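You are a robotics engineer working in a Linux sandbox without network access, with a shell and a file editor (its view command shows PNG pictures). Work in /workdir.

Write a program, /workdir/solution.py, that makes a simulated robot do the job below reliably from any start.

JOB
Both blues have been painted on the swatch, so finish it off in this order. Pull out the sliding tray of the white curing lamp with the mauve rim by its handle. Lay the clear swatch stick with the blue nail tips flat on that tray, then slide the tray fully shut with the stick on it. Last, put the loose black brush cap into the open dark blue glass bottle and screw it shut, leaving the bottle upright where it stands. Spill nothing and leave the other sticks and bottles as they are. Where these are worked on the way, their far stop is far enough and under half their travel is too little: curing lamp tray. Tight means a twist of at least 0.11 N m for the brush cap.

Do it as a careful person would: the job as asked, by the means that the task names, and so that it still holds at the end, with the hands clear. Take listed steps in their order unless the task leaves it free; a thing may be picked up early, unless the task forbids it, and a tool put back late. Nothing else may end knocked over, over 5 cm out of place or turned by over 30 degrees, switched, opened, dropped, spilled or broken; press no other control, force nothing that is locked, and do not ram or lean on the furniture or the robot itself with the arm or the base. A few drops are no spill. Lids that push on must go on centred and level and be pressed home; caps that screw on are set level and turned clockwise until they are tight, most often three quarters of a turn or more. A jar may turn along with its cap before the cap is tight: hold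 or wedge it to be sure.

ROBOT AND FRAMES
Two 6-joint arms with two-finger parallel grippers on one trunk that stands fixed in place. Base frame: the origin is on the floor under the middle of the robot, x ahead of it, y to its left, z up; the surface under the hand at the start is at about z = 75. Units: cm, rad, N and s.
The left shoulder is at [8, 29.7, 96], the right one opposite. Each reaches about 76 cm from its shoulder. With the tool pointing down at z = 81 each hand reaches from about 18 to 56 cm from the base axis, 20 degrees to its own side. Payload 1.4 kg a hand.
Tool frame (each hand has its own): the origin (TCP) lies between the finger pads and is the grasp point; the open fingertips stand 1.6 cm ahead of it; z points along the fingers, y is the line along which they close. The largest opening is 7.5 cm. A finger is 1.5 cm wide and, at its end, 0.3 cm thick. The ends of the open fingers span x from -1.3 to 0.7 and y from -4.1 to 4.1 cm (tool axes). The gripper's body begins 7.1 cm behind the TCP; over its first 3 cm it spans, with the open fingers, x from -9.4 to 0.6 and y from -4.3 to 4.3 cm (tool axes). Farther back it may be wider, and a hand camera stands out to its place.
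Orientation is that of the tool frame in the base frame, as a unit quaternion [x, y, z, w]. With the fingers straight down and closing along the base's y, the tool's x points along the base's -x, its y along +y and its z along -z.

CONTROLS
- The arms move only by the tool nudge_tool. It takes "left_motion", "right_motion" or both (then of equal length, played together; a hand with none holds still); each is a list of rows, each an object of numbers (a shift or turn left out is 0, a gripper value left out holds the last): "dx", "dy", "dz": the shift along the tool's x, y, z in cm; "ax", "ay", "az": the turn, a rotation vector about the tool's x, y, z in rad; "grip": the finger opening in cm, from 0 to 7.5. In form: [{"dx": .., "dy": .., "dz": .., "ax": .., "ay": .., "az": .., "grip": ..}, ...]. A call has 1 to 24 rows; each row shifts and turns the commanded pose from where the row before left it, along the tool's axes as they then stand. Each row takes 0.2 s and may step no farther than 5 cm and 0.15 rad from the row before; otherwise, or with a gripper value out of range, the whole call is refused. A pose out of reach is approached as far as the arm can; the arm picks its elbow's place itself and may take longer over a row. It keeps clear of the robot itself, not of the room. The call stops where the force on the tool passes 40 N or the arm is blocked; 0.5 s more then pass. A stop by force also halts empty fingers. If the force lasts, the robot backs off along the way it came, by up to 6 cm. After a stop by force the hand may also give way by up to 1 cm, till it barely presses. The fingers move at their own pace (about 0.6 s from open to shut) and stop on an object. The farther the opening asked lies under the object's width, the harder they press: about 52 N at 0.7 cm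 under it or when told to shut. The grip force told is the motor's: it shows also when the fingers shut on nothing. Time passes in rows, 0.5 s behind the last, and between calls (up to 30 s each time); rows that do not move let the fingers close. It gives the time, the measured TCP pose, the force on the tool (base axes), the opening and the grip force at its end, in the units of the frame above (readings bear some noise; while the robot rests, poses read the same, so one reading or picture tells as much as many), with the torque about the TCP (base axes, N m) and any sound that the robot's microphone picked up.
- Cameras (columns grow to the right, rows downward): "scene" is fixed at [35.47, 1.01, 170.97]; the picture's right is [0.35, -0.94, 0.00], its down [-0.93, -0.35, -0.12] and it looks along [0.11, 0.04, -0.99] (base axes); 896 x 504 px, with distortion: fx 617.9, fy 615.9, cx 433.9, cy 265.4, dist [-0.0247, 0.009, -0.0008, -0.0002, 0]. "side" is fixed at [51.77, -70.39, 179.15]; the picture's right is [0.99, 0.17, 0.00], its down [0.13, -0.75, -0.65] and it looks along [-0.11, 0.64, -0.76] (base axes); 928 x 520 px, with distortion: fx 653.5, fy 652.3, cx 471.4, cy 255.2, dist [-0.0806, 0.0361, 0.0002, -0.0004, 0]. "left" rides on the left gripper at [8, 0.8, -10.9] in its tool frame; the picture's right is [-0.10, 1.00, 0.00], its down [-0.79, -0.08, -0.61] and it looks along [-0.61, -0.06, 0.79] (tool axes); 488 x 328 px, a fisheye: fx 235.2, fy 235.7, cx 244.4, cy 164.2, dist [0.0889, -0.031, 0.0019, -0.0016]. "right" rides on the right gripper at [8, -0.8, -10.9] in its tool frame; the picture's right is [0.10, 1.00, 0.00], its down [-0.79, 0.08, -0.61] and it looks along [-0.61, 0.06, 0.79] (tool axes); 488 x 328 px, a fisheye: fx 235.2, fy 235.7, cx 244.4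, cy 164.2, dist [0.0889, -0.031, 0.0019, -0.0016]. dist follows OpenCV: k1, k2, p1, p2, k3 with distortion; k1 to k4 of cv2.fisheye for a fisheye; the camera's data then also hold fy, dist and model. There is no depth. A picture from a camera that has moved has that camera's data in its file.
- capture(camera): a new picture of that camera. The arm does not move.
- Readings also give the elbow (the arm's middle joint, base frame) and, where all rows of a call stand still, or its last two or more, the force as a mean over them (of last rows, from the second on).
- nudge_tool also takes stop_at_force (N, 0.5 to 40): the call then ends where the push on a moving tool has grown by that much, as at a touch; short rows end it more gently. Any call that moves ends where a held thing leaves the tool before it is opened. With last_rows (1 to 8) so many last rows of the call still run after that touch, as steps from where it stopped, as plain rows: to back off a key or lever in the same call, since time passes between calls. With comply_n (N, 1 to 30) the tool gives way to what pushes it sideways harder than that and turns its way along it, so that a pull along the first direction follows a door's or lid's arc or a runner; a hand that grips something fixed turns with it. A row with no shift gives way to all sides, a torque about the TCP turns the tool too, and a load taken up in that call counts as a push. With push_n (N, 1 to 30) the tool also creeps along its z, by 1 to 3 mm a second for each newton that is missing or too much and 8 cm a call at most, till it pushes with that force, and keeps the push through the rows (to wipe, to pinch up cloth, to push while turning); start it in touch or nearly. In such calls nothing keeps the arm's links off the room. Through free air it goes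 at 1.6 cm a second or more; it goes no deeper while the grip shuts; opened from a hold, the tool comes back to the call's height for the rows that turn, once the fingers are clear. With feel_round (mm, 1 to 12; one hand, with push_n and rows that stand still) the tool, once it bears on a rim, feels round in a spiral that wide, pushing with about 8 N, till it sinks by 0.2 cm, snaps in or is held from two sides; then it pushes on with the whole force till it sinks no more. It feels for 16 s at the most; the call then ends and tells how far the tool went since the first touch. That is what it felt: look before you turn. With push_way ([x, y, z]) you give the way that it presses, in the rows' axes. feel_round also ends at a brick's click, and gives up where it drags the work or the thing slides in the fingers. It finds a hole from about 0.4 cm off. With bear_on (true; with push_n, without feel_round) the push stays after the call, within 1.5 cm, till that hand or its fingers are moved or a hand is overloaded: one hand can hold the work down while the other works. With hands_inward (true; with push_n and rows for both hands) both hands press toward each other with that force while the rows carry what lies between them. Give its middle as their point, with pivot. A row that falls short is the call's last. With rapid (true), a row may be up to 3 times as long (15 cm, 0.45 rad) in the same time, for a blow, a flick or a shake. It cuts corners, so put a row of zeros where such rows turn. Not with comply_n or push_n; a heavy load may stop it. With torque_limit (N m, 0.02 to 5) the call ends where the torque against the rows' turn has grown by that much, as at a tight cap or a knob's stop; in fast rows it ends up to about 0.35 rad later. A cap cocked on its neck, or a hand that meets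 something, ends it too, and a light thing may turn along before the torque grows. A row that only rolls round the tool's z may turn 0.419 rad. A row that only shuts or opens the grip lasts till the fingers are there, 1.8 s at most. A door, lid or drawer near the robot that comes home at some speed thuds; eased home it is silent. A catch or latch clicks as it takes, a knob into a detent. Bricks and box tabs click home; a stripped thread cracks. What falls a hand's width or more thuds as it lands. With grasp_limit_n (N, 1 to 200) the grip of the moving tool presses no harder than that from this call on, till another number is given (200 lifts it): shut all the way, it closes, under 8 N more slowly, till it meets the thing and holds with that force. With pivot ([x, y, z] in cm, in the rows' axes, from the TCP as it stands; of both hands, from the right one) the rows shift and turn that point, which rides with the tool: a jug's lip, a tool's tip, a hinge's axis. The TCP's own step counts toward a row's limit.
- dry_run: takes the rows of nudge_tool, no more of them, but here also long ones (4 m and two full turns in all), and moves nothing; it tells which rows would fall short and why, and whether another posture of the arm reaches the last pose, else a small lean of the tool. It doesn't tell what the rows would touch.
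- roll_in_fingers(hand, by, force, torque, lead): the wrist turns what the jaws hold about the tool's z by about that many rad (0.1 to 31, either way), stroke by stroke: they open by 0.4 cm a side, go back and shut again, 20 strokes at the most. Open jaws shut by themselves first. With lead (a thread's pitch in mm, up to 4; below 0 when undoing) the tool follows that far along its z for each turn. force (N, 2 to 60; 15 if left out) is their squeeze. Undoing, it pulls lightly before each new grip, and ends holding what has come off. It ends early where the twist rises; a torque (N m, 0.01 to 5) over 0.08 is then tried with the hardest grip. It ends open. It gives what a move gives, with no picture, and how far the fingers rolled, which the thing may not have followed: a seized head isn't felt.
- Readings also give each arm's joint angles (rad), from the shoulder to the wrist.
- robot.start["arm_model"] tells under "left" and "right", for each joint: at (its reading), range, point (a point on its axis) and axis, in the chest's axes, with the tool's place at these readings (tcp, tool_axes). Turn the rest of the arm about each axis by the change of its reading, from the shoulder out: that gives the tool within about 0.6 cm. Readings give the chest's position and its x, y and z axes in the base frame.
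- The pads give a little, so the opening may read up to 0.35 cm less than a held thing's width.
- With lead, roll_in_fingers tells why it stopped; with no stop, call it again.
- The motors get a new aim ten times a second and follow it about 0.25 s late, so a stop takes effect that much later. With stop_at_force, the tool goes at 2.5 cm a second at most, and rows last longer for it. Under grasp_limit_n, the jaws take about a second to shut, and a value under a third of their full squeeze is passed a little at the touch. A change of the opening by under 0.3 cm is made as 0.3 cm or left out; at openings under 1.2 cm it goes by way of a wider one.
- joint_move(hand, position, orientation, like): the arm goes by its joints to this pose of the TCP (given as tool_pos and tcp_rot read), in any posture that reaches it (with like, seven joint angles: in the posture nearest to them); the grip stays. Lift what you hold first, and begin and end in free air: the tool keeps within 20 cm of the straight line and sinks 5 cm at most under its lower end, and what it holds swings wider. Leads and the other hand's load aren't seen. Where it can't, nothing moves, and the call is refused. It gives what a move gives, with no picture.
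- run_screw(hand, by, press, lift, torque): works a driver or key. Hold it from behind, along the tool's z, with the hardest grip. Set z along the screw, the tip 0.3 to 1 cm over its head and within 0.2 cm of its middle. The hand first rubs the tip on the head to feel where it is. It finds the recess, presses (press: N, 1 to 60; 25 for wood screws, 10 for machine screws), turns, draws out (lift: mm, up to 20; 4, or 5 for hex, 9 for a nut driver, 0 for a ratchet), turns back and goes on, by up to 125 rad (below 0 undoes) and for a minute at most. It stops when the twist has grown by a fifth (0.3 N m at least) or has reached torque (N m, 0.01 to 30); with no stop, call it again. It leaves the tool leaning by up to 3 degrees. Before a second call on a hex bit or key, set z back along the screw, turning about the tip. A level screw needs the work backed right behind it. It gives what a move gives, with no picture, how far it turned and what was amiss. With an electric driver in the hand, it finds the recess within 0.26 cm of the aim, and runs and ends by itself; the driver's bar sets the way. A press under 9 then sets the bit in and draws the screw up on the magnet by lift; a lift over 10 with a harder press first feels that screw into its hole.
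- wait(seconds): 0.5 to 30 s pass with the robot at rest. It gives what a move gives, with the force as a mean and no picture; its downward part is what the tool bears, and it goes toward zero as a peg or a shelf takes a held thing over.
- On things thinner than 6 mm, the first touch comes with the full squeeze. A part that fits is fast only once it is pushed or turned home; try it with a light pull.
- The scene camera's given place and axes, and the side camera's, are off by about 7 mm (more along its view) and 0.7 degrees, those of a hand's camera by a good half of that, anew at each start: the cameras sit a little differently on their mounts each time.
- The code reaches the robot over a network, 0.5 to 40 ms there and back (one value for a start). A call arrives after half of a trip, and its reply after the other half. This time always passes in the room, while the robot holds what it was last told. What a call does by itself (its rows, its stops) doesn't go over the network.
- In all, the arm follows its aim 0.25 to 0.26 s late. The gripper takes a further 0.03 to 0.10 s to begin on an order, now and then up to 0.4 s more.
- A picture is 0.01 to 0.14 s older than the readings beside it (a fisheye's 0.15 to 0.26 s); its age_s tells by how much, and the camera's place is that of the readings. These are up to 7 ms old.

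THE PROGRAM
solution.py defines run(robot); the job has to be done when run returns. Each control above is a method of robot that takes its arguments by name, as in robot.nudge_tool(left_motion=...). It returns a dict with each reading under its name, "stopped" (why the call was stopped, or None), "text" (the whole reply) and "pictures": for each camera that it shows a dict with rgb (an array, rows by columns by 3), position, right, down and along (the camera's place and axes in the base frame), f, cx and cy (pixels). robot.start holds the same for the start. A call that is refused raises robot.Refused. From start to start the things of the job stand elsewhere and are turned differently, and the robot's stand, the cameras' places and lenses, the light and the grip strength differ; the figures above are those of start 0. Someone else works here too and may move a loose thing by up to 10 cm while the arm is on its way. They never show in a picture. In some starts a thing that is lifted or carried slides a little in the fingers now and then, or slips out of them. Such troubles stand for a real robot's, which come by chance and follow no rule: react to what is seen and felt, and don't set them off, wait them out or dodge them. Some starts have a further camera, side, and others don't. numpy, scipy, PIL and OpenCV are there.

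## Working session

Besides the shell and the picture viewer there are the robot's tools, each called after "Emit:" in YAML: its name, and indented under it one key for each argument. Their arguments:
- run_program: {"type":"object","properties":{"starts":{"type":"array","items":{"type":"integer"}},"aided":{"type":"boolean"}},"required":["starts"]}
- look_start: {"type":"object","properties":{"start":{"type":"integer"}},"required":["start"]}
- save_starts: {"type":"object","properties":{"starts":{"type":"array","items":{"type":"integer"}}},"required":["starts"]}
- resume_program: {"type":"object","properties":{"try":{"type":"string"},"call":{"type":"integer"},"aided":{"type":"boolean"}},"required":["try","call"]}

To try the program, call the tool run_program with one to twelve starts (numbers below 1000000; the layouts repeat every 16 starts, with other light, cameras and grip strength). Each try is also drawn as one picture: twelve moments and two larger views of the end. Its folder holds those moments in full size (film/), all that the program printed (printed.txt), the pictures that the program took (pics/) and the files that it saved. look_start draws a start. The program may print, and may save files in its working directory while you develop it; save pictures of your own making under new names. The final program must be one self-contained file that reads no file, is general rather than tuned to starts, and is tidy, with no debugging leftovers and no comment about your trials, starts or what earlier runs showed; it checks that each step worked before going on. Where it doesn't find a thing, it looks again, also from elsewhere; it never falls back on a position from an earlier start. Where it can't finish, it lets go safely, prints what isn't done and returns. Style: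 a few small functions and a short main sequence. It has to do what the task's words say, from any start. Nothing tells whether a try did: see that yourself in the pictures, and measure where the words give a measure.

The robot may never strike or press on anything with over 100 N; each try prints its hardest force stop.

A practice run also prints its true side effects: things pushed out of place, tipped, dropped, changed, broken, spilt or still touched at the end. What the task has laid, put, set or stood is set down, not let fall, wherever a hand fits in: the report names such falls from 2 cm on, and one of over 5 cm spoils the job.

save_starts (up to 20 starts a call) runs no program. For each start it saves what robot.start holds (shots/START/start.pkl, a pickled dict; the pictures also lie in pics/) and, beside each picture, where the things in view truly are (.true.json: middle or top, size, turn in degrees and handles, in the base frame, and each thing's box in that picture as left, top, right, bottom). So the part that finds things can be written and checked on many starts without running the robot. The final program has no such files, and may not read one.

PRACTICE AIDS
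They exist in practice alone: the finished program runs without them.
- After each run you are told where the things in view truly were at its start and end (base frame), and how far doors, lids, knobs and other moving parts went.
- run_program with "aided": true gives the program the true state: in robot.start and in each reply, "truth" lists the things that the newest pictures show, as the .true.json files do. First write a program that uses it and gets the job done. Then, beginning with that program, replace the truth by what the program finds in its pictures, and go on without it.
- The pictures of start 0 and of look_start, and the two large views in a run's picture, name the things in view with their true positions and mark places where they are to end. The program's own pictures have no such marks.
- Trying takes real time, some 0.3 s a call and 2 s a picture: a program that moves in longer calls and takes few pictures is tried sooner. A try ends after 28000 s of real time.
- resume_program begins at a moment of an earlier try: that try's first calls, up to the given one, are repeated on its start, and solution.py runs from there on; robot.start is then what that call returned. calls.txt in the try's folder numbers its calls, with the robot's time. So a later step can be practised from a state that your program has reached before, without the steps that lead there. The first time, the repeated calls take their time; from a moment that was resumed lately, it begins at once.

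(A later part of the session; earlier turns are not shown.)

```bash
cd /workdir && cat dev/see.py; cat dev/job2.py
```

```text
# ---------------------------------------------------------------- finding things

def rod(a, b, radius):
    """The corners of a cylinder from a to b."""
    across = np.linalg.svd([np.subtract(b, a)])[2][1:]
    angles = np.linspace(0, 2 * np.pi, 24, endpoint=False)
    ring = radius * np.c_[np.cos(angles), np.sin(angles)] @ across
    return np.vstack([ring + a, ring + b])


def slab(xs, ys, zs):
    return np.array([[x, y, z] for x in xs for y in ys for z in zs], float)


# Each shape lists convex parts with their colours. Its frame stands on the ground under it, with x along its yaw.
HANDLE_SHAPE = [("mauve", rod((0, -2.95, 1.5), (0, 2.95, 1.5), 0.35)),
                ("mauve", slab((2.05, 2.5), (-7.7, 7.7), (1.0, 1.8))),
                *[("mauve", rod((0, y, 1.5), (2.1, y, 1.5), 0.35)) for y in (-2.95, 2.95)]]
RIM_SHAPE = [*[("mauve", slab((2.95, 3.15), (8.5 * side, 10.05 * side), (0.75, 7.2))) for side in (-1, 1)],
             ("mauve", np.vstack([slab((2.95, 3.15), (-y, y), (z,)) for y, z in ((9.9, 6.95), (9, 8.4), (7, 9.2))]))]
STICK_SHAPE = [("navy", slab((-2.3, -0.14), (-0.5, 0.5), (0.3, 0.4))),
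               ("cyan", slab((1.06, 3.22), (-0.5, 0.5), (0.3, 0.4)))]
CAP_SHAPE = [("black", rod((-1.85, 0, 0.95), (1.85, 0, 0.95), 0.92)),
             ("navy", rod((1.85, 0, 0.95), (4.15, 0, 0.95), 0.22)),
             ("black", rod((4.15, 0, 0.95), (5.1, 0, 0.95), 0.17)),
             ("navy", rod((-1.87, 0, 0.95), (-1.85, 0, 0.95), 0.76))]
BOTTLE_SHAPE = [("polish", rod((0, 0, 2.4), (0, 0, 2.7), 1.35))]
GLINT = {"black": 0.4, "polish": 1.2}       # half the width of the highlights that hide a colour


def ramp(values, low, high):
    return np.clip((values - low) / (high - low), 0, 1)


def colours(picture):
    """How surely each pixel has each colour, judged against the grey of the table top."""
    table = np.dstack([*np.meshgrid(np.arange(24, 56, 0.5), np.arange(-25, 35, 0.5)), np.full((120, 64), TABLE)])
    seen = picture.sample(picture.rgb, table)[picture.sample(picture.clear, table) > 0.99]
    grey = np.median(seen if len(seen) > 50 else picture.rgb.reshape(-1, 3), axis=0)
    smooth = cv2.GaussianBlur(np.float32(picture.rgb), (0, 0), 0.6)
    red, green, blue = np.moveaxis(np.log((smooth + 6) / np.float32(grey + 6)), -1, 0)
    bluish, greenish = ramp(blue - red, 0.2, 0.6), ramp((green - red) / np.maximum(blue - red, 0.1), 0.35, 0.55)
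    dark = ramp(-(red + green) / 2, 0.45, 0.9)
    return {"navy": bluish * (1 - greenish), "cyan": bluish * greenish, "polish": bluish * (1 - greenish),
            "black": dark * (1 - bluish),
            "mauve": ramp((red + blue) / 2 - green, 0.04, 0.12) * ramp(abs(blue - red), 0.3, 0.2) * (1 - dark)}


def stand(place):
    """The frame of a place, which is x, y, the ground's z, and the yaw in degrees."""
    return frame(place[:3], turn([0, 0, np.radians(place[3])]))


def disc(radius):
    return cv2.getStructuringElement(cv2.MORPH_ELLIPSE, (int(radius) * 2 + 1,) * 2)


def outlines(shape, place, eye, level):
    """The parts of a shape at a place as an eye sees them on a level plane, from that place, the farthest first."""
    parts = [(colour, apply(stand(place), corners) - eye) for colour, corners in shape]
    for colour, ways in sorted(parts, key=lambda part: -np.linalg.norm(part[1].mean(0))):
        yield colour, (eye + ways * (level - eye[2]) / np.minimum(ways[:, 2:], -1))[:, :2] - place[:2]


def match(picture, shape, place, reach, spins, pixel):
    """Where a shape fits a picture best within `reach` of a place, and how well, from 0 to 1."""
    eye, level = picture.pose[:3, 3], place[2] + np.mean([corners[:, 2].mean() for _, corners in shape])
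    radius = max(np.hypot(*points.T).max() for _, points in outlines(shape, place, eye, level))
    half = int(min(radius + 1.5, 20) / pixel)
    steps = np.arange(-half - int(reach / pixel), half + int(reach / pixel) + 1) * pixel
    plane = np.dstack([*np.meshgrid(place[0] + steps, place[1] + steps), np.full((len(steps),) * 2, level)])
    steep = np.linalg.norm(plane - eye, axis=-1)[half:-half, half:-half] < 1.7 * (eye[2] - level)
    seen = {colour: cv2.morphologyEx(picture.sample(picture.colours[colour] * picture.clear, plane), cv2.MORPH_CLOSE,
                                     disc(GLINT.get(colour, 0) / pixel)) for colour in dict(shape)}
    best = -1, place
    for spin in spins:
        drawn, scores = {colour: np.zeros((2 * half + 1,) * 2, np.float32) for colour in seen}, np.float32(steep)
        for colour, points in outlines(shape, place + [0, 0, 0, spin], eye, level):
            outline = cv2.convexHull(np.int32((points / pixel + half) * 16))
            for name, mask in drawn.items():
                cv2.fillConvexPoly(mask, outline, int(name == colour), shift=4)
        for colour, mask in drawn.items():
            shared = cv2.matchTemplate(seen[colour], mask, cv2.TM_CCORR)
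            around = cv2.matchTemplate(seen[colour], cv2.dilate(mask, disc(1 / pixel)), cv2.TM_CCORR)
            scores *= np.maximum(2 * shared / (around + mask.sum() + 1), 0) ** (1 / len(seen))
        _, score, _, (u, v) = cv2.minMaxLoc(cv2.GaussianBlur(scores, (0, 0), 1))
        if score > best[0]:
            best = score, place + [steps[half + u], steps[half + v], 0, spin]
    return best


def locate(picture, shape, place, reach, swing=180):
    """Look for a shape within `reach` cm and `swing` degrees of a place. Gives the fit, from 0 to 1, and the place."""
    if not hasattr(picture, "colours"):
        picture.colours = colours(picture)
    place = np.array(place, float)
    for most, widest, step, pixel in ((99, 180, 10, 0.25), (3, 10, 5, 0.2), (0.8, 6, 2, 0.08), (0.25, 1.5, 0.5, 0.04)):
        turns = min(swing, widest) // step
        score, place = match(picture, shape, place, min(reach, most), np.arange(-turns, turns + 1) * step, pixel)
        if score < 0.3:
            break
    return score, place


def brush_offset(picture, neck):
    """How a picture from the side shows the upright brush against the bottle whose neck is at about `neck`.

    Gives the line of sight, the tip's offset from the neck across it and upward, and the stem's lean. Or None.
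    """
    sight = neck - picture.pose[:3, 3]
    sight /= np.hypot(*sight[:2])
    pixel, squash = 0.03, 2.5 / np.hypot(*(neck - picture.pose[:3, 3])[:2]) - sight[2]
    across, up = np.meshgrid(np.arange(-4, 4, pixel), np.arange(-5.5, 6.5, pixel))
    rgb = picture.sample(np.float32(picture.rgb), neck + across[..., None] * np.cross(UP, sight) + up[..., None] * UP)
    red, green, blue = np.moveaxis(rgb / np.median(rgb, axis=(0, 1)) + 0.05, -1, 0)
    v, u = np.mgrid[-90:91, -60:61] * pixel

    def fit(image, depth, allowed, part=1):
        """The best allowed place of a figure, given by how deep each point lies in it."""
        edge = (np.tanh(depth / 0.11) - np.tanh(depth / 0.3)) * part
        _, score, _, spot = cv2.minMaxLoc(cv2.filter2D(image, -1, (edge - edge.mean()) / abs(edge).sum()) * allowed)
        return score, across[spot[::-1]], up[spot[::-1]]

    polish = fit(blue - red, 1.3 - np.hypot(u, v / squash), up < -1)
    over_polish = np.hypot(across - polish[1], 3 * (up - polish[2] - 2.55)) < 0.3
    glass = fit(np.log(green / red), 0.6 - abs(u), over_polish, abs(v) < 0.45)
    dark = blue - red - 2 * np.minimum(green, 1)
    stem, lean = max((fit(dark, np.minimum(0.2 - abs(u - lean * v), v), up > polish[2] + 2), lean)
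                     for lean in np.arange(-0.4, 0.41, 0.01))
    along = (abs(across - stem[1] - lean * (up - stem[2])) < 0.02) & (up > polish[2] + 2.4)
    tip = fit(dark, v, along & (abs(up - stem[2] - 0.3) < 1.2), (abs(u) < 0.15) & (abs(v) < 0.8))
    tint = np.log(blue / red)[along & (abs(up - tip[2] - 1.7) < 0.5)]
    note('brush', polish, glass, (tint.mean(),), lean)
    if polish[0] < 0.04 or not tint.size or tint.mean() < 0.2:
        return None
    return sight, tip[1] - glass[1] - 0.05, tip[2] - polish[2] - 2.96, lean


# ---------------------------------------------------------------- the cap

NECK = 5.2          # the height of the bottle's mouth
SQUEEZE = 20        # N of grip on the cap, at which the pads slip before the thread is strained
TIGHT = 0.17        # N m of twist, safely more than the 0.11 that the job asks
CAP_PITCH = 40      # how far the fingers lean toward the brush of the lying cap
IN_HAND = np.linalg.inv(tool_pose([-0.4, 0, -0.95], 0, CAP_PITCH, TIP))     # the held cap's middle, in the tool frame


def side_view(bench, neck, bearings):
    """Look at the brush over the bottle with the left hand, along the first bearing that shows both."""
    arm, other = bench.left, apply(bench.right.pose(), hull(2))
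    for bearing, back, aside in product(bearings, (20, 22, 25), (-35, 0, 40)):
        pose = view(arm, neck, 16, back, bearing, 20, aside)
        away = shifted(raised(pose), [0, 11, 0])
        apart = np.linalg.norm(apply(pose, hull(7.5))[:, None] - other, axis=-1).min()
        if apart > 5 and bench.free(arm, [away, pose], hull(7.5)):
            arm.travel(away)
            arm.move(pose)
            seen = brush_offset(arm.look(), neck)
            arm.move(away)
            if seen:
                note('side', bearing, back, aside, seen[1:])
                return seen
    raise Failed("the brush can't be seen over the bottle")


def find_brush(bench, neck, yaw):
    """Where the brush ends, and by how many degrees the cap leans toward `yaw`."""
    views = [side_view(bench, neck, bearings) for bearings in ((-120, -110, -100, -90, -80), (-40, -50, -30, -60))]
    sights, sideways, heights, leans = map(np.array, zip(*views))
    across = np.cross(UP, sights)
    offset = np.linalg.solve(across[:, :2], sideways)
    height = np.mean(heights + sights[:, :2] @ offset * sights[:, 2])
    share = across @ heading(yaw)
    return neck + [*offset, height], np.degrees(np.arctan(share @ leans / (share @ share)))


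def peck(arm, pose):
    """Lower the cap from a pose, and again a little aside if its rim stops on the neck. True if it sank home."""
    arm.settle(pose)
    top = arm.pose()[2, 3]
    arm.lower(6)
    for way in (0, 180, 90, 270):
        if 3 < top - arm.pose()[2, 3] < 4.25:
            note('skirt', top - arm.pose()[2, 3])
            arm.move(shifted(pose, 0.15 * heading(way) - 2.5 * UP))
            arm.lower(3.5)
    note('depth', top - arm.pose()[2, 3])
    return top - arm.pose()[2, 3] > 4.25


def insert_brush(bench, yaw):
    """Turn the held cap upright, line its brush up with the bottle's mouth, and lower it in."""
    arm, neck, pitch = bench.right, bench.bottle[:3] + NECK * UP, CAP_PITCH - 90
    brush = apply(IN_HAND, [CAP.ends[1], 0, 0])

    def over(height):
        return tool_pose(neck + height * UP, yaw, pitch, brush)

    arm.travel(over(3))
    for turns in range(12):
        arm.settle(over(0.6 if turns else 2))
        if not holds(arm, CAP):
            raise Failed("the cap slipped out of the fingers")
        end, lean = find_brush(bench, neck, yaw)
        miss = end - apply(arm.pose(), brush)
        note('miss', miss, 'offset', end - neck, 'lean', lean); tr('measured')
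        brush, pitch = apply(np.linalg.inv(arm.pose()), end), pitch + lean * (abs(lean) > 3.5)
        if np.linalg.norm(miss[:2]) > 0.25 or abs(lean) > 3.5 or not turns:
            continue
        for aside in (0, 0.1, -0.1):
            if peck(arm, shifted(over(0.6), aside * heading(70 * turns - 70))) and holds(arm, CAP):
                return
            arm.move(over(1))
    raise Failed("the brush doesn't get into the bottle")


def holding_pose(bench, yaw):
    """The right hand's pose round the bottle's body."""
    return tool_pose(bench.bottle[:3] + 2.9 * UP, yaw, -44, (-0.2, 0, 0.9))


def turning_pose(bench, yaw, back=0.0):
    """The left hand's pose round the cap on the bottle, or `back` from there."""
    return tool_pose(bench.bottle[:3] + 7.2 * UP, yaw, 60, (-0.2, 0, 0.3 + back))


def stroke(bench, yaw):
    """The yaws, running clockwise, at which the left hand can hold the cap across from the right hand at `yaw`."""
    return [turned for turned in range(yaw + 36, yaw - 37, -6)
            if bench.free(bench.left, [turning_pose(bench, turned, back) for back in (5, 0)], hull(3.6))]


def working_yaw(bench):
    """The right hand's yaw at the bottle that leaves the left hand the longest stroke."""
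    palm = hull(5.2)[hull(5.2)[:, 2] < -3]
    yaws = [yaw for yaw in (-75, -90, -60, -105, -45, -120, -30)
            if bench.free(bench.right, [shifted(holding_pose(bench, yaw), up * UP) for up in (12, 0)], palm)]
    best = max(yaws, key=lambda yaw: min(len(stroke(bench, yaw)), 10), default=None)
    if best is None or len(stroke(bench, best)) < 5:
        raise Failed("the hands can't both get at the bottle")
    return best


def cap_plan(bench, place):
    """How to take the cap by its middle from behind, so that it can be turned upright."""
    from_behind = CAP._replace(grips=(0,), flips=(0,))
    return next(((grasp,) for grasp in grasps(bench, bench.right, from_behind, place, (CAP_PITCH,), (0,))), None)


def shift_cap(bench):
    """Move the cap to a spot with room to take it from behind."""
    goals = [bench.by_lamp(x, y, 0, yaw)
             for yaw, y, x in product((0, 25, -25, 50, -50), (-24, -30, -18, -36, -12), (-17, -14))]
    roomy = (goal for goal in goals if np.hypot(*(goal - bench.bottle)[:2]) > 8
             and all(cap_plan(bench, goal + [x, y, 0, 0]) for x in (-1, 1) for y in (-1, 1)))
    if not make_room(bench, bench.right, CAP, list(islice(roomy, 10))):
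        raise Failed("the hand can't get at the cap")


def seat_cap(bench):
    """Take the lying cap from behind and set it on the bottle. The right hand stays there, open."""
    arm = bench.right
    bench.bottle = bench.find(BOTTLE)
    for _ in range(4):
        if poses := approach(bench, arm, CAP, lambda place: cap_plan(bench, place)):
            break
        shift_cap(bench)
    else:
        raise Failed("the cap can't be taken the right way round")
    bench.yaw = working_yaw(bench)
    try:
        if not take(arm, CAP, poses[0]):
            raise Failed("the fingers missed the cap")
        arm.grip(0, 30)
        arm.bear(0)
        insert_brush(bench, bench.yaw)
    except Failed:
        if holds(arm, CAP):
            arm.travel(shifted(poses[0], 3 * UP))
        let_go(arm, CAP)
        raise
    note('bottle moved', apply(arm.pose(), IN_HAND[:3, 3])[:2] - bench.bottle[:2]); tr('inserted', True)
    bench.bottle[:2] = apply(arm.pose(), IN_HAND[:3, 3])[:2]
    arm.grip(5.2)


@contextmanager
def holding_bottle(bench):
    """Hold the bottle by its sides with the right hand."""
    arm, pose = bench.right, holding_pose(bench, bench.yaw)
    if np.linalg.norm(gap(arm.pose(), pose)[0]) > 7:
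        arm.travel(shifted(pose, 7 * UP))
    try:
        arm.glide(pose, 0.7)
        if abs(arm.grip(0, 30) - 3.15) > 0.35:
            raise Failed("the bottle can't be held")
        note('hold', arm.read('opening')); tr('held', True)
        yield
    finally:
        arm.back_off(5.2, 5)
        arm.park()


def sweep(bench, yaws, limit=np.inf):
    """Turn the left hand through yaws until the twist between the hands stays over `limit`. Gives the twists."""
    twists = []
    for yaw in yaws[1:]:
        if not bench.left.move(turning_pose(bench, yaw)):
            raise Failed("the hand met something beside the cap")
        twists.append((bench.left.read("wrist_torque")[2] - bench.right.read("wrist_torque")[2]) / 2)
        if len(twists) > 2 and np.mean(twists[-3:]) > limit:
            break
    note('wound', np.array(twists)); tr('turned', True)
    return twists


def tighten(bench, yaws):
    """Turn the cap until two strokes running meet a firm twist. The pads slip on it before it is overtightened."""
    arm, idle = bench.left, np.mean(sweep(bench, yaws))
    squeeze, firm = SQUEEZE, 0
    for _ in range(1100 // (yaws[0] - yaws[-1]) + 3):
        arm.move(turning_pose(bench, yaws[0]))
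        note('before', gap(arm.true_pose(arm.aim), arm.pose())[0])
        arm.grip(0, squeeze)
        note('grip', arm.read('opening'), gap(arm.true_pose(arm.aim), arm.pose())[0])
        if not holds(arm, CAP):
            raise Failed("the fingers missed the cap on the bottle")
        arm.bear(2)
        twist = np.mean(sweep(bench, yaws, idle + TIGHT)[-3:]) - idle
        firm = firm + 1 if twist > TIGHT else 0
        if firm == 2:
            return
        if TIGHT / 2 < twist < TIGHT:
            squeeze += 3
        arm.bear(0)
        arm.grip(3.6)
    raise Failed("the cap doesn't get tight")


def screw_cap(bench):
    """Screw the cap tight with the left hand while the right hand holds the bottle."""
    arm, yaws = bench.left, stroke(bench, bench.yaw)
    note('yaws', bench.yaw, yaws)
    with holding_bottle(bench):
        arm.grip(3.6)
        arm.travel(turning_pose(bench, yaws[0], 5))
        try:
            arm.glide(turning_pose(bench, yaws[0]), 0.8)
            tighten(bench, yaws)
        finally:
            arm.back_off(3.6, 5)
            arm.park()
```

```bash
cd /workdir && ls runs/047_start305 runs/047_start305/pics | head -120; wc -l runs/047_start305/calls.txt; head -c 1500 runs/047_start305/calls.txt; cat runs/047_start305/printed.txt
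```

```text
runs/047_start305:
calls.txt
film
film.png
pics
printed.txt
solution.py

runs/047_start305/pics:
000_left.json
000_left.png
000_right.json
000_right.png
000_scene.json
000_scene.png
000_side.json
000_side.png
006_scene.json
006_scene.png
010_right.json
010_right.png
013_right.json
013_right.png
017_right.json
017_right.png
021_right.json
021_right.png
025_right.json
025_right.png
029_right.json
029_right.png
038_left.json
038_left.png
042_left.json
042_left.png
046_left.json
046_left.png
050_left.json
050_left.png
055_left.json
055_left.png
059_left.json
059_left.png
067_scene.json
067_scene.png
071_left.json
071_left.png
076_left.json
076_left.png
148_left.json
148_left.png
153_left.json
153_left.png
158_scene.json
158_scene.png
164_left.json
164_left.png
186_left.json
186_left.png
192_scene.json
192_scene.png
197_left.json
197_left.png
219_left.json
219_left.png
224_scene.json
224_scene.png
229_left.json
229_left.png
250_left.json
250_left.png
256_scene.json
256_scene.png
261_left.json
261_left.png
266_left.json
266_left.png
285_left.json
285_left.png
291_scene.json
291_scene.png
296_left.json
296_left.png
301_left.json
301_left.png
320_left.json
320_left.png
325_scene.json
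325_scene.png
330_left.json
330_left.png
335_left.json
335_left.png
354_left.json
354_left.png
359_scene.json
359_scene.png
364_left.json
364_left.png
369_left.json
369_left.png
388_left.json
388_left.png
392_left.json
392_left.png
396_left.json
396_left.png
401_scene.json
401_scene.png
406_left.json
406_left.png
427_left.json
427_left.png
432_scene.json
432_scene.png
437_left.json
437_left.png
458_left.json
458_left.png
463_scene.json
588 runs/047_start305/calls.txt
1 4.0 s nudge_tool
2 4.7 s nudge_tool
3 8.2 s nudge_tool
4 9.0 s nudge_tool
5 9.0 s capture
6 13.0 s nudge_tool
7 14.2 s wait
8 14.2 s capture
9 17.7 s nudge_tool
10 19.0 s wait
11 19.0 s capture
12 23.6 s nudge_tool
13 24.9 s wait
14 24.9 s capture
15 29.6 s nudge_tool
16 30.8 s wait
17 30.9 s capture
18 35.4 s nudge_tool
19 36.6 s wait
20 36.6 s capture
21 39.8 s nudge_tool
22 41.0 s wait
23 41.0 s capture
24 46.4 s nudge_tool
25 48.1 s nudge_tool
26 48.8 s nudge_tool
27 54.2 s nudge_tool
28 55.9 s nudge_tool
29 57.1 s wait
30 57.2 s capture
31 61.5 s nudge_tool
32 62.7 s wait
33 62.7 s capture
34 66.9 s nudge_tool
35 68.1 s wait
36 68.1 s capture
37 71.7 s nudge_tool
38 72.9 s wait
39 72.9 s capture
40 78.2 s nudge_tool
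41 79.0 s nudge_tool
42 80.2 s wait
43 80.2 s capture
44 83.0 s nudge_tool
45 84.2 s wait
46 84.2 s capture
47 87.7 s nudge_tool
48 88.5 s nudge_tool
49 119.2 s nudge_tool
50 120.0 s nudge_tool
51 120.7 s nudge_tool
52 121.4 s nudge_tool
53 121.4 s capture
54 125.5 s nudge_tool
55 126.2 s nudge_tool
56 127.5 s wait
57 127.5 s capture
58 129.1 s nudge_tool
59 129.8 s nudge_tool
60 131.0 s wait
61 131.0 s capture
62 133.5 s nudge_tool
63 134.8 s nudge_tool
64 135.5 s nudge_tool
65 136.3 s nudge_tool
66 137.0 s nudge_tool
67 137.9 s nudge_tool
68 138.7 s nudge_tool
69 139.4 s nudge_tool
70 140.1 s nudge_tool
71 140.8 s nudge_tool
72 141.6 s nudge_tool
73 142.3 s nudge_tool
74 143.2 s nudge_tool
75 144.8 s nudge_tool
76 150.1 s nudge_tool
77 151.7 s nudge_tool
load_lamp: the stick doesn't get onto the tray
load_lamp: the stick doesn't get onto the tray
load_lamp: the left arm can't reach there
load_lamp: the left arm can't reach there
Not done: shut the stick into the lamp, put the cap into the bottle, screw the cap tight
```

```bash
cd /workdir && cat > /tmp/mont.py <<'E'
import sys,cv2,numpy as np
d=sys.argv[1]; out=sys.argv[2]; names=sys.argv[3:]
ims=[]
for n in names:
    im=cv2.imread(f"{d}/pics/{n}.png")
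    if 'scene' in n:
        im=cv2.resize(im,(583,328))
    im=cv2.copyMakeBorder(im,0,0,0,583-im.shape[1],cv2.BORDER_CONSTANT)
    cv2.putText(im,n,(5,20),0,0.7,(0,0,255),2)
    ims.append(im)
while len(ims)%3: ims.append(np.zeros_like(ims[0]))
cv2.imwrite(out,np.vstack([np.hstack(ims[i:i+3]) for i in range(0,len(ims),3)]))
E
python3 /tmp/mont.py runs/047_start305 /tmp/m305.png 158_scene 164_left 186_left 192_scene 197_left 219_left 224_scene 229_left 250_left 256_scene 261_left 266_left; sed -n 120,200p runs/047_start305/calls.txt
```

```text
120 193.2 s nudge_tool
121 194.1 s nudge_tool
122 195.7 s nudge_tool
123 199.4 s nudge_tool
124 200.1 s nudge_tool
125 201.4 s wait
126 201.4 s capture
127 205.5 s nudge_tool
128 206.2 s nudge_tool
129 207.5 s wait
130 207.5 s capture
131 208.6 s nudge_tool
132 209.3 s nudge_tool
133 212.9 s nudge_tool
134 213.6 s nudge_tool
135 213.6 s capture
136 214.7 s nudge_tool
137 220.1 s nudge_tool
138 221.0 s nudge_tool
139 221.7 s nudge_tool
140 222.9 s wait
141 222.9 s capture
142 224.3 s nudge_tool
143 225.8 s nudge_tool
144 226.5 s nudge_tool
145 227.2 s nudge_tool
146 228.0 s nudge_tool
147 228.7 s nudge_tool
148 229.8 s nudge_tool
149 230.6 s nudge_tool
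150 231.5 s nudge_tool
151 232.2 s nudge_tool
152 233.5 s nudge_tool
153 238.0 s nudge_tool
154 238.9 s nudge_tool
155 239.9 s nudge_tool
156 241.0 s nudge_tool
157 242.2 s nudge_tool
158 245.1 s nudge_tool
159 245.8 s nudge_tool
160 247.1 s wait
161 247.1 s capture
162 247.8 s nudge_tool
163 248.6 s nudge_tool
164 251.9 s nudge_tool
165 252.6 s nudge_tool
166 252.7 s capture
167 254.1 s nudge_tool
168 257.2 s nudge_tool
169 257.9 s nudge_tool
170 259.2 s wait
171 259.2 s capture
172 260.6 s nudge_tool
173 261.9 s nudge_tool
174 262.6 s nudge_tool
175 263.4 s nudge_tool
176 264.1 s nudge_tool
177 264.8 s nudge_tool
178 266.0 s nudge_tool
179 266.7 s nudge_tool
180 267.6 s nudge_tool
181 268.4 s nudge_tool
182 269.5 s nudge_tool
183 271.2 s nudge_tool
184 272.2 s nudge_tool
185 273.1 s nudge_tool
186 274.2 s nudge_tool
187 275.4 s nudge_tool
188 278.3 s nudge_tool
189 279.0 s nudge_tool
190 280.2 s wait
191 280.3 s capture
192 281.1 s nudge_tool
193 281.9 s nudge_tool
194 285.2 s nudge_tool
195 285.9 s nudge_tool
196 285.9 s capture
197 287.3 s nudge_tool
198 290.3 s nudge_tool
199 291.0 s nudge_tool
200 292.2 s wait
```

View /tmp/m305.png

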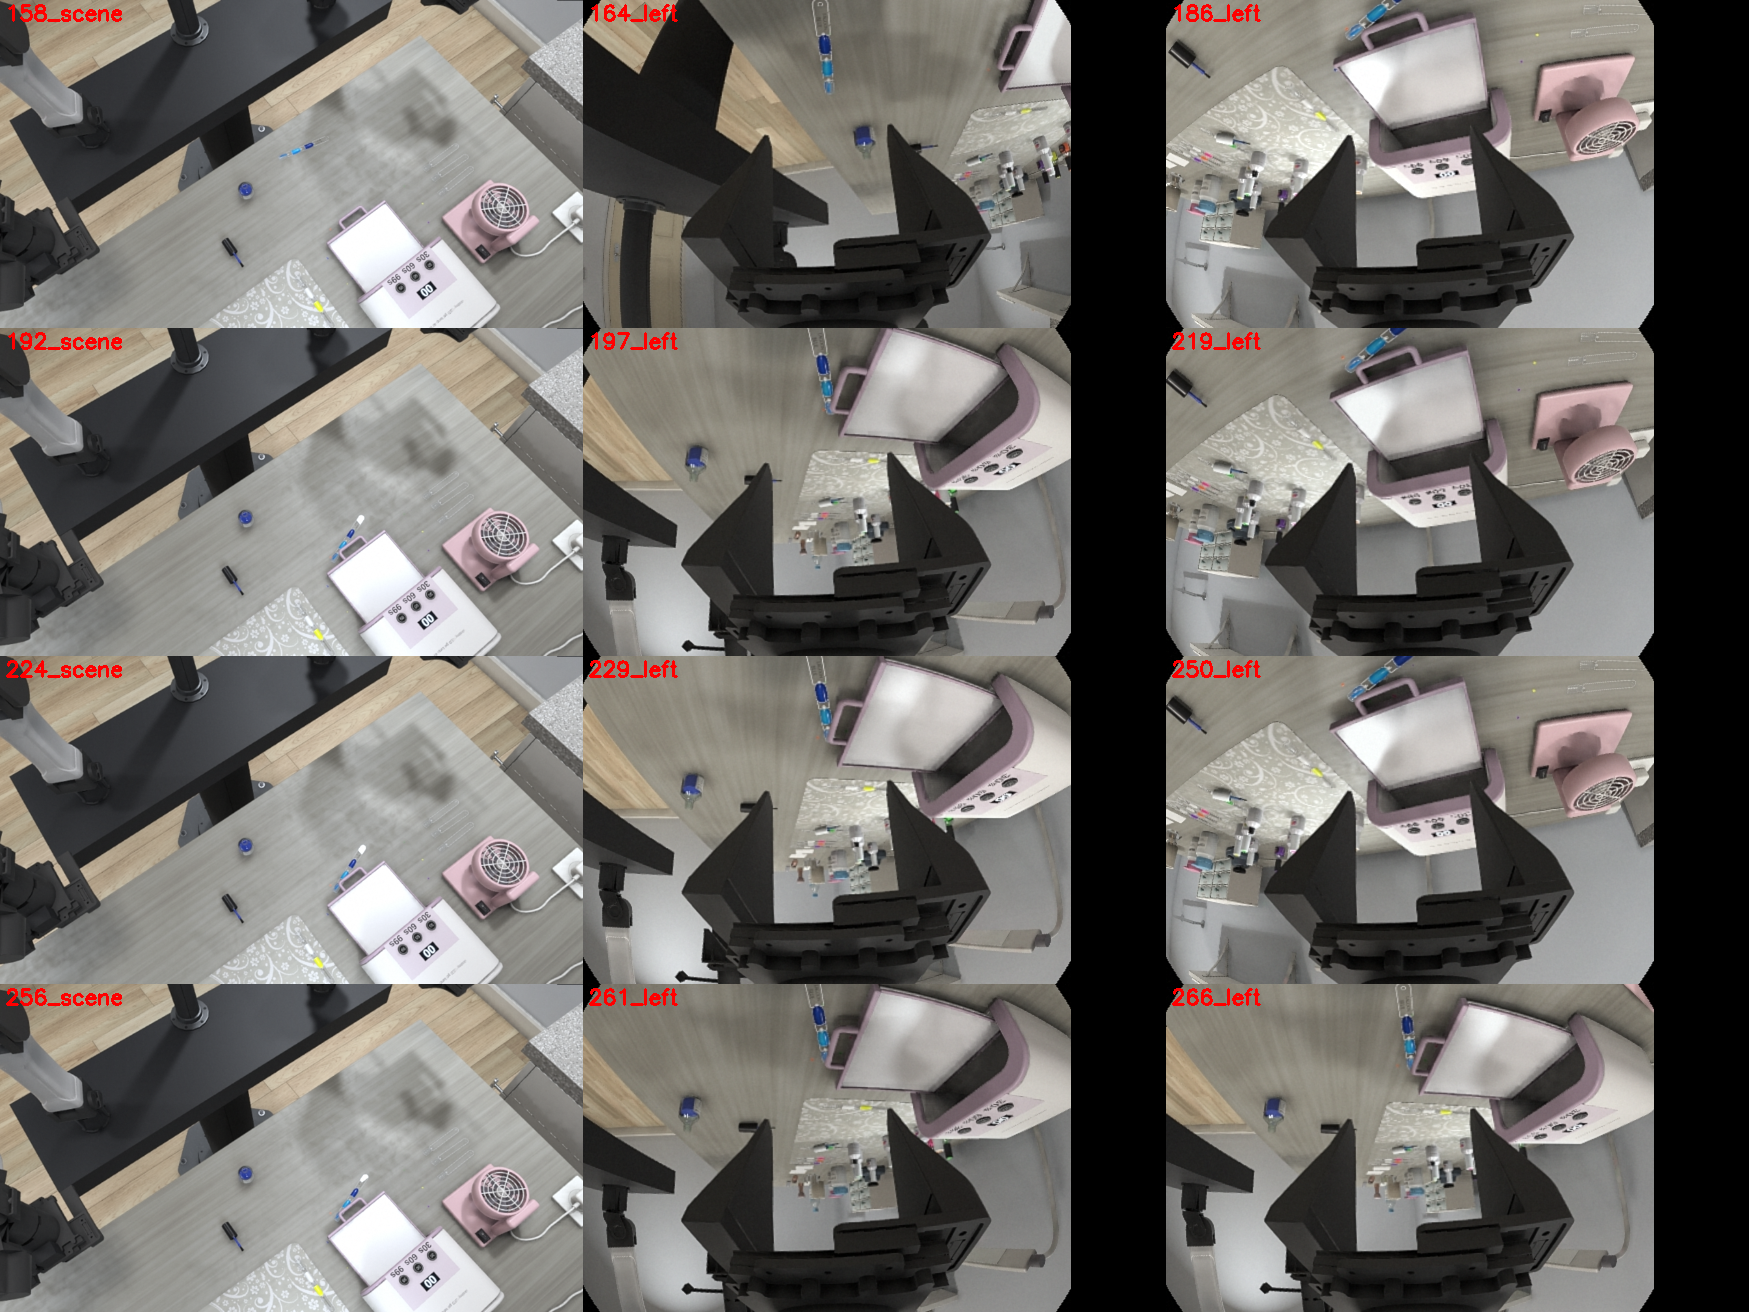

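```bash
cd /workdir && ls runs/047_start303/pics | grep png | tr '\n' ' '; sed -n 1,40p dev/calib.py | head -60; cat dev/mc_drop.py; cat dev/e16.py
```

```text
000_left.png 000_right.png 000_scene.png 000_side.png 006_scene.png 010_right.png 013_right.png 017_right.png 021_right.png 025_right.png 029_right.png 038_left.png 042_left.png 046_left.png 050_left.png 055_left.png 059_left.png 067_scene.png 072_scene.png 078_left.png 102_scene.png 106_left.png 111_left.png 182_left.png 187_left.png 192_scene.png 197_left.png 216_left.png 222_scene.png 225_right.png 228_right.png 232_right.png 235_right.png 238_right.png 246_left.png 250_left.png 253_left.png 256_left.png 261_left.png 264_left.png 270_left.png 275_left.png 279_left.png 284_scene.png 287_right.png 290_right.png 293_right.png 297_right.png 300_right.png 308_left.png 311_left.png 314_left.png 317_left.png 322_left.png 325_left.png 331_left.png 336_left.png 340_left.png 345_scene.png 348_right.png 351_right.png 354_right.png 357_right.png 361_right.png 368_left.png 371_left.png 375_left.png 378_left.png 382_left.png 385_left.png 392_left.png 396_left.png 400_left.png 405_scene.png 408_right.png 411_right.png 414_right.png 417_right.png 420_right.png 428_left.png 431_left.png 434_left.png 437_left.png 442_left.png 445_left.png 

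# ---------------------------------------------------------------- calibration

# The poses from which each hand looks over the table: x, y, z, yaw and pitch.
SURVEY = {"right": [(34, -10, 89, -25, -30), (50, -5, 93, 15, 22), (39, -16, 93, 90, 10),
                    (35, -7, 91, 22, 32), (35, -21, 89, -80, 10), (36, -4, 90, -72, -40)],
          "left": [(34, 14, 92, 90, -42), (38, 10, 90, 35, 34), (55, 14, 93, -14, 20),
                   (33, -5, 90, 14, 0), (36, 14, 93, -65, 35), (34, 15, 90, -60, -15)]}
FINGERTIP = np.array([0.4, 0.2, 1.6])      # the corner that a hand camera sees, its y counted from the pad


def texture(rgb, blur):
    lab = cv2.cvtColor(np.float32(rgb) / 255, cv2.COLOR_RGB2Lab)
    return cv2.GaussianBlur(lab, (0, 0), blur) - cv2.GaussianBlur(lab, (0, 0), 4 * blur)


def peak(scores):
    """The best place in a map of match scores, from its middle, with a matrix that weighs a miss. Or None."""
    _, best, _, (u, v) = cv2.minMaxLoc(scores)
    if best < 0.6 or min(u, v) == 0 or max(u, v) == len(scores) - 1:
        return None
    near = scores[v - 1:v + 2, u - 1:u + 2].astype(float)
    mixed = (near[0, 2] + near[2, 0] - near[0, 0] - near[2, 2]) / 4
    curve = np.array([[2 * best - near[1, 0] - near[1, 2], mixed], [mixed, 2 * best - near[0, 1] - near[2, 1]]])
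    sharp, ways = np.linalg.eigh(curve)
    if sharp[0] <= 1e-6:
        return None
    offset = np.linalg.solve(curve, [near[1, 2] - near[1, 0], near[2, 1] - near[0, 1]]) / 2
    sharp[sharp < 0.15 * sharp[1]] = 0
    return np.array([u, v]) - len(scores) // 2 + np.clip(offset, -1, 1), (ways * np.sqrt(sharp / (1.03 - best))).T


def tie_points(picture, other, half, search, blur):
    """Patches of the table top that a hand's picture shares with another picture."""
    height, width = picture.clear.shape
    pixels = np.dstack(np.meshgrid(np.arange(width), np.arange(height))).astype(float)
    table = picture.hit(picture.rays(pixels), TABLE)
    usable = (other.sample(other.clear, table) * picture.clear > 0.99) & (table[..., 0] > 20)
    usable &= np.linalg.norm(table - picture.pose[:3, 3], axis=-1) < 55
import sys,re; sys.path.insert(0,'/workdir')
from dev.layouts import *
mod=module('core','calib','see','bench','job1')
seed=int(sys.argv[1]); rng=np.random.default_rng(seed)
def fake_approach(b,arm,thing,plan):
    P=plan(b.place); b.res+=(yp(P[0]) if P else '-')+' '; return P
mod.approach=fake_approach; mod.carry=lambda *a:None; mod.open_tray=lambda b:None
def mt(b,out,*a): b.pulled=-0.2; b.res+='SHUT '
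mod.move_tray=mt
cnt={}
for n in range(int(sys.argv[2])):
    k=rng.integers(16); b,place,_=bench(mod,k)
    for a in b.arms: a.assume(rng.normal(size=15)*a.SPREAD*.7)
    b.pulled=rng.uniform(11.2,12.3); b.res=''
    x,y,_=b.from_lamp(mod.spine(mod.STICK,place)); inway=np.any((x>-14.9)&(abs(y)<9.3))
    P=None if inway else mod.stick_plan(b,place)
    if P is None:
        place=np.array([36,b.lamp[1]+14,75,-70.]); P=mod.stick_plan(b,place)
    t=rng.uniform(.2,1); sh,sp=mod.gap(*P); T=mod.frame(P[0][:3,3]+sh*t,mod.turn(sp*t)@P[0][:3,:3])@np.linalg.inv(P[0])@mod.stand(place)
    p=np.array([*(T[:2,3]+rng.normal(size=2)*1.2),75,np.degrees(np.arctan2(T[1,0],T[0,0]))+rng.normal()*12])
    p[2]+=1.2*b.over_tray(p); b.place=p; b.find=lambda *a:p
    x,y,_=b.from_lamp(mod.spine(mod.STICK,p))
    if np.all((abs(x + b.pulled - 10.2) < 6.6) & (abs(y) < 6.9)): res='onbed'
    elif mod.stick_plan(b,p): res='direct'
    else:
        try: mod.shift_stick(b); res='shut' if 'SHUT' in b.res else 'shift'
        except mod.Failed: res='FAIL'
    cnt[res,bool(b.over_tray(p))]=cnt.get((res,bool(b.over_tray(p))),0)+1
    if res in('FAIL','shut'): print(k,res,b.res,np.round([x[4]+12,y[4],p[3]],1),flush=True)
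print(cnt)


def st(bench, tag):
    bench.overview(); t = truth('blue swatch stick')
    x, y, z = bench.from_lamp(np.array(t['centre']))
    note('STICK', tag, np.round([x + bench.pulled, y, z], 1), 'yaw', t['yaw'], 'tilt', t['tilt'])


def run(robot):
    bench = Bench(robot); bench.survey(); arm = bench.left
    rng = np.random.default_rng(int(robot.start['left_tool_pos'][0] * 100))
    for _ in range(3):
        try: open_tray(bench); break
        except Failed as e: note('FAILED', e)
    for n in range(6):
        try:
            bench.loaded = False
            for _ in range(3):
                if poses := approach(bench, arm, STICK, lambda place: stick_plan(bench, place)): break
                shift_stick(bench)
            a, b = lifted(STICK, *poses)
            if take(arm, STICK, poses[0]):
                arm.bear(0); arm.move(a, 1.2)
                want = rng.uniform(-2.5, 6)
                path = line(a, b, 0.3)
                i = np.argmin([abs(bench.from_lamp(apply(p, TIP))[0] + bench.pulled - want) for p in path])
                arm.move(shifted(path[i], np.r_[0, rng.normal() * 1.5, 0]), 1.2)
                arm.grip(2.8)
            let_go(arm, STICK); bench.loaded = True
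            st(bench, 'dropped')
            for k in range(2):
                try:
                    if k: open_tray(bench)
                    lay_stick(bench); break
                except Failed as e: note('FAILED', e)
            st(bench, 'end')
            goals = [np.array([rng.uniform(30, 38), rng.uniform(10, 26), TABLE, yaw]) for yaw in rng.uniform(-100, -20, 14)]
            goals += [g + [0, 0, 0, 180] for g in goals]
            if n < 5: make_room(bench, arm, STICK, goals)
        except Failed as e: note('FAILED outer', e)
```

```bash
cd /workdir && python3 /tmp/mont.py runs/047_start303 /tmp/m303.png 192_scene 197_left 216_left 222_scene 246_left 250_left 253_left 256_left 261_left 264_left 270_left 275_left; cat dev/layouts.py; cat dev/mc_stick.py; cat dev/debug.py
```

```text
import sys,time; sys.path.insert(0,'/workdir')
from dev.off import *
from showlog import load
LAY=[(61.8,14.5,45.8,19.4,-151,46.3,1.4),(61.8,4.5,30.8,6.5,-102,32,-10.4),(61.8,9.5,32.1,6.1,-165,43.3,-6.2),(61.8,14.5,35.1,25.3,-42,39.4,-16.6),(61.8,9.5,34,10.5,149,31.8,-7.5),(61.8,4.5,28.2,13.2,93,31.5,-14.3),(61.8,14.5,35.9,24.7,13,39.3,-1.8),(61.8,9.5,38.2,20.4,-88,36.6,-9.5),(56.8,9.5,25.8,4,-41,32.8,-10.2),(56.8,9.5,23.9,11.5,34,35.9,-10.5),(61.8,4.5,47,8.5,-5,38.9,-9.5),(56.8,4.5,38.9,11,16,30.9,-24.7),(61.8,9.5,46.4,11.6,104,35.9,-4.1),(61.8,9.5,44.6,18.4,121,37.5,-18.3),(61.8,9.5,27.3,14.4,125,40.8,-3.5),(56.8,9.5,39.5,5.4,152,42.4,-20.7)]
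start=load('014_start0')[0][2]
def bench(mod,k):
    b=mod.Bench(Fake(start)); hx,hy,sx,sy,syaw,bx,by=LAY[k]
    b.lamp=np.array([hx-.3,hy,75,0]); b.bottle=np.array([bx,by,75,0])
    return b,np.array([sx,sy,75,syaw]),np.array([hx-21.75,hy-24.7,75,0])
def yp(T): return '%.0f/%.0f'%(np.degrees(np.arctan2(-T[0,1],T[1,1])),np.degrees(np.arctan2(-T[2,0],-T[2,2])))
import sys,re; sys.path.insert(0,'/workdir')
from dev.layouts import *
from itertools import product
mod=module('core','calib','see','bench','job1')
rng=np.random.default_rng(int(sys.argv[1]))
class Got(Exception): pass
def fake_approach(b,arm,thing,plan):
    P=plan(b.place)
    if P: raise Got(arm.side[0]+yp(P[0]))
mod.approach=fake_approach
for k in range(int(sys.argv[1]),16,2):
  out=[]
  for rep in range(int(sys.argv[2])):
    b,place,_=bench(mod,k)
    for a in b.arms: a.assume(rng.normal(size=15)*a.SPREAD*.7)
    place=place+np.r_[rng.normal(size=2)*.4,0,0]; tag=''
    if rep>=int(sys.argv[3]):
        while True:
            p=place+np.r_[rng.uniform(3,10)*mod.heading(rng.uniform(0,360)),rng.normal()*25]
            if p[0]>22 and b.clear(mod.spine(mod.STICK,p)): break
        place=p; tag='(%.0f,%.0f,%.0f)'%tuple(p[[0,1,3]])
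    x,y,_=b.from_lamp(mod.spine(mod.STICK,place)); inway=np.any((x>-14.5)&(abs(y)<9.3))
    b.pulled=0 if inway else 11.5; b.place=place; b.find=lambda *a:place; mod.open_tray=lambda b:None; mod.move_tray=lambda b,*a:setattr(b,"pulled",0)
    res='D'
    if inway or mod.stick_plan(b,place) is None:
        try: mod.shift_stick(b)
        except Got as e: res=str(e)
        except mod.Failed: res='FAIL'
    out.append(tag*(res=='FAIL')+res+'*'*int(inway))
  print(k,*out,flush=True)


# ---- development only
import pickle as _pickle, time as _time, traceback as _tb
np.set_printoptions(precision=2, suppress=True, linewidth=170)
class _Spy:
    def __init__(s, robot):
        s._r = robot; s.start = robot.start; s.Refused = robot.Refused; s.log = [('start', {}, robot.start)]; s.out = open('notes.txt', 'w')
    def __getattr__(s, name):
        def call(**k):
            r = getattr(s._r, name)(**k); s.log.append((name, k, r))
            if r.get('stopped'): note('STOP', name, r['stopped'])
            for key in r:
                if key not in _KNOWN and not key.startswith(("left","right","stop")): note('KEY', key, r[key])
            return r
        return call
_spy = None
_KNOWN = ("kept","taken","stopped","text","chest axes","pictures","truth","chest position","time","arm_model")
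def note(*a):
    if _spy: print(len(_spy.log) - 1, *a, file=_spy.out, flush=True)
def keep(name, value):
    if _spy: _spy.log[-1][2].setdefault('kept', {})[name] = value
def truth(name, k=0):
    for n, _, r in _spy.log[::-1]:
        T = sorted([t for t in r.get('truth', []) if t['name'] == name], key=lambda t: t.get('centre', [0])[0])
        if T and (name != 'brush cap' or T[0]['centre'][0] < 52): return T[k]
def lampstate(b,t):
    if 'truth' not in _spy.start: return
    r=b.robot.capture(camera='scene')
    if 'truth' in r:
        try: T=truth('curing lamp tray'); note('   LAMP',t,T['now'],T['handles'],T['axis'])
        except Exception: note('   LAMP unseen')
def tr(tag,look=False):
    if 'truth' not in _spy.start: return
    if look: _spy.capture(camera='scene' if look == 'scene' else 'right')
    c,b=truth('brush cap'),truth('blue polish bottle')
    if c and b: note('TRUE',tag,'cap',c['centre'],c['foot_top_z'][1],c['tilt'],c['yaw'],'bottle',b['centre'],b['tilt'],b['yaw']); keep('true',(c,b))
_run = run
_look = Arm.look
def _kept_look(self):
    p = _look(self); keep('pose', p.pose); keep('tool', self.pose()); keep('state', (self.angles(), self.way, None)); return p
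Arm.look = _kept_look
def run(robot):
    global _spy
    _spy = _Spy(robot)
    try: _run(_spy)
    except Exception: _tb.print_exc()
    finally: _pickle.dump(_spy.log, open('log.pkl', 'wb'))
```

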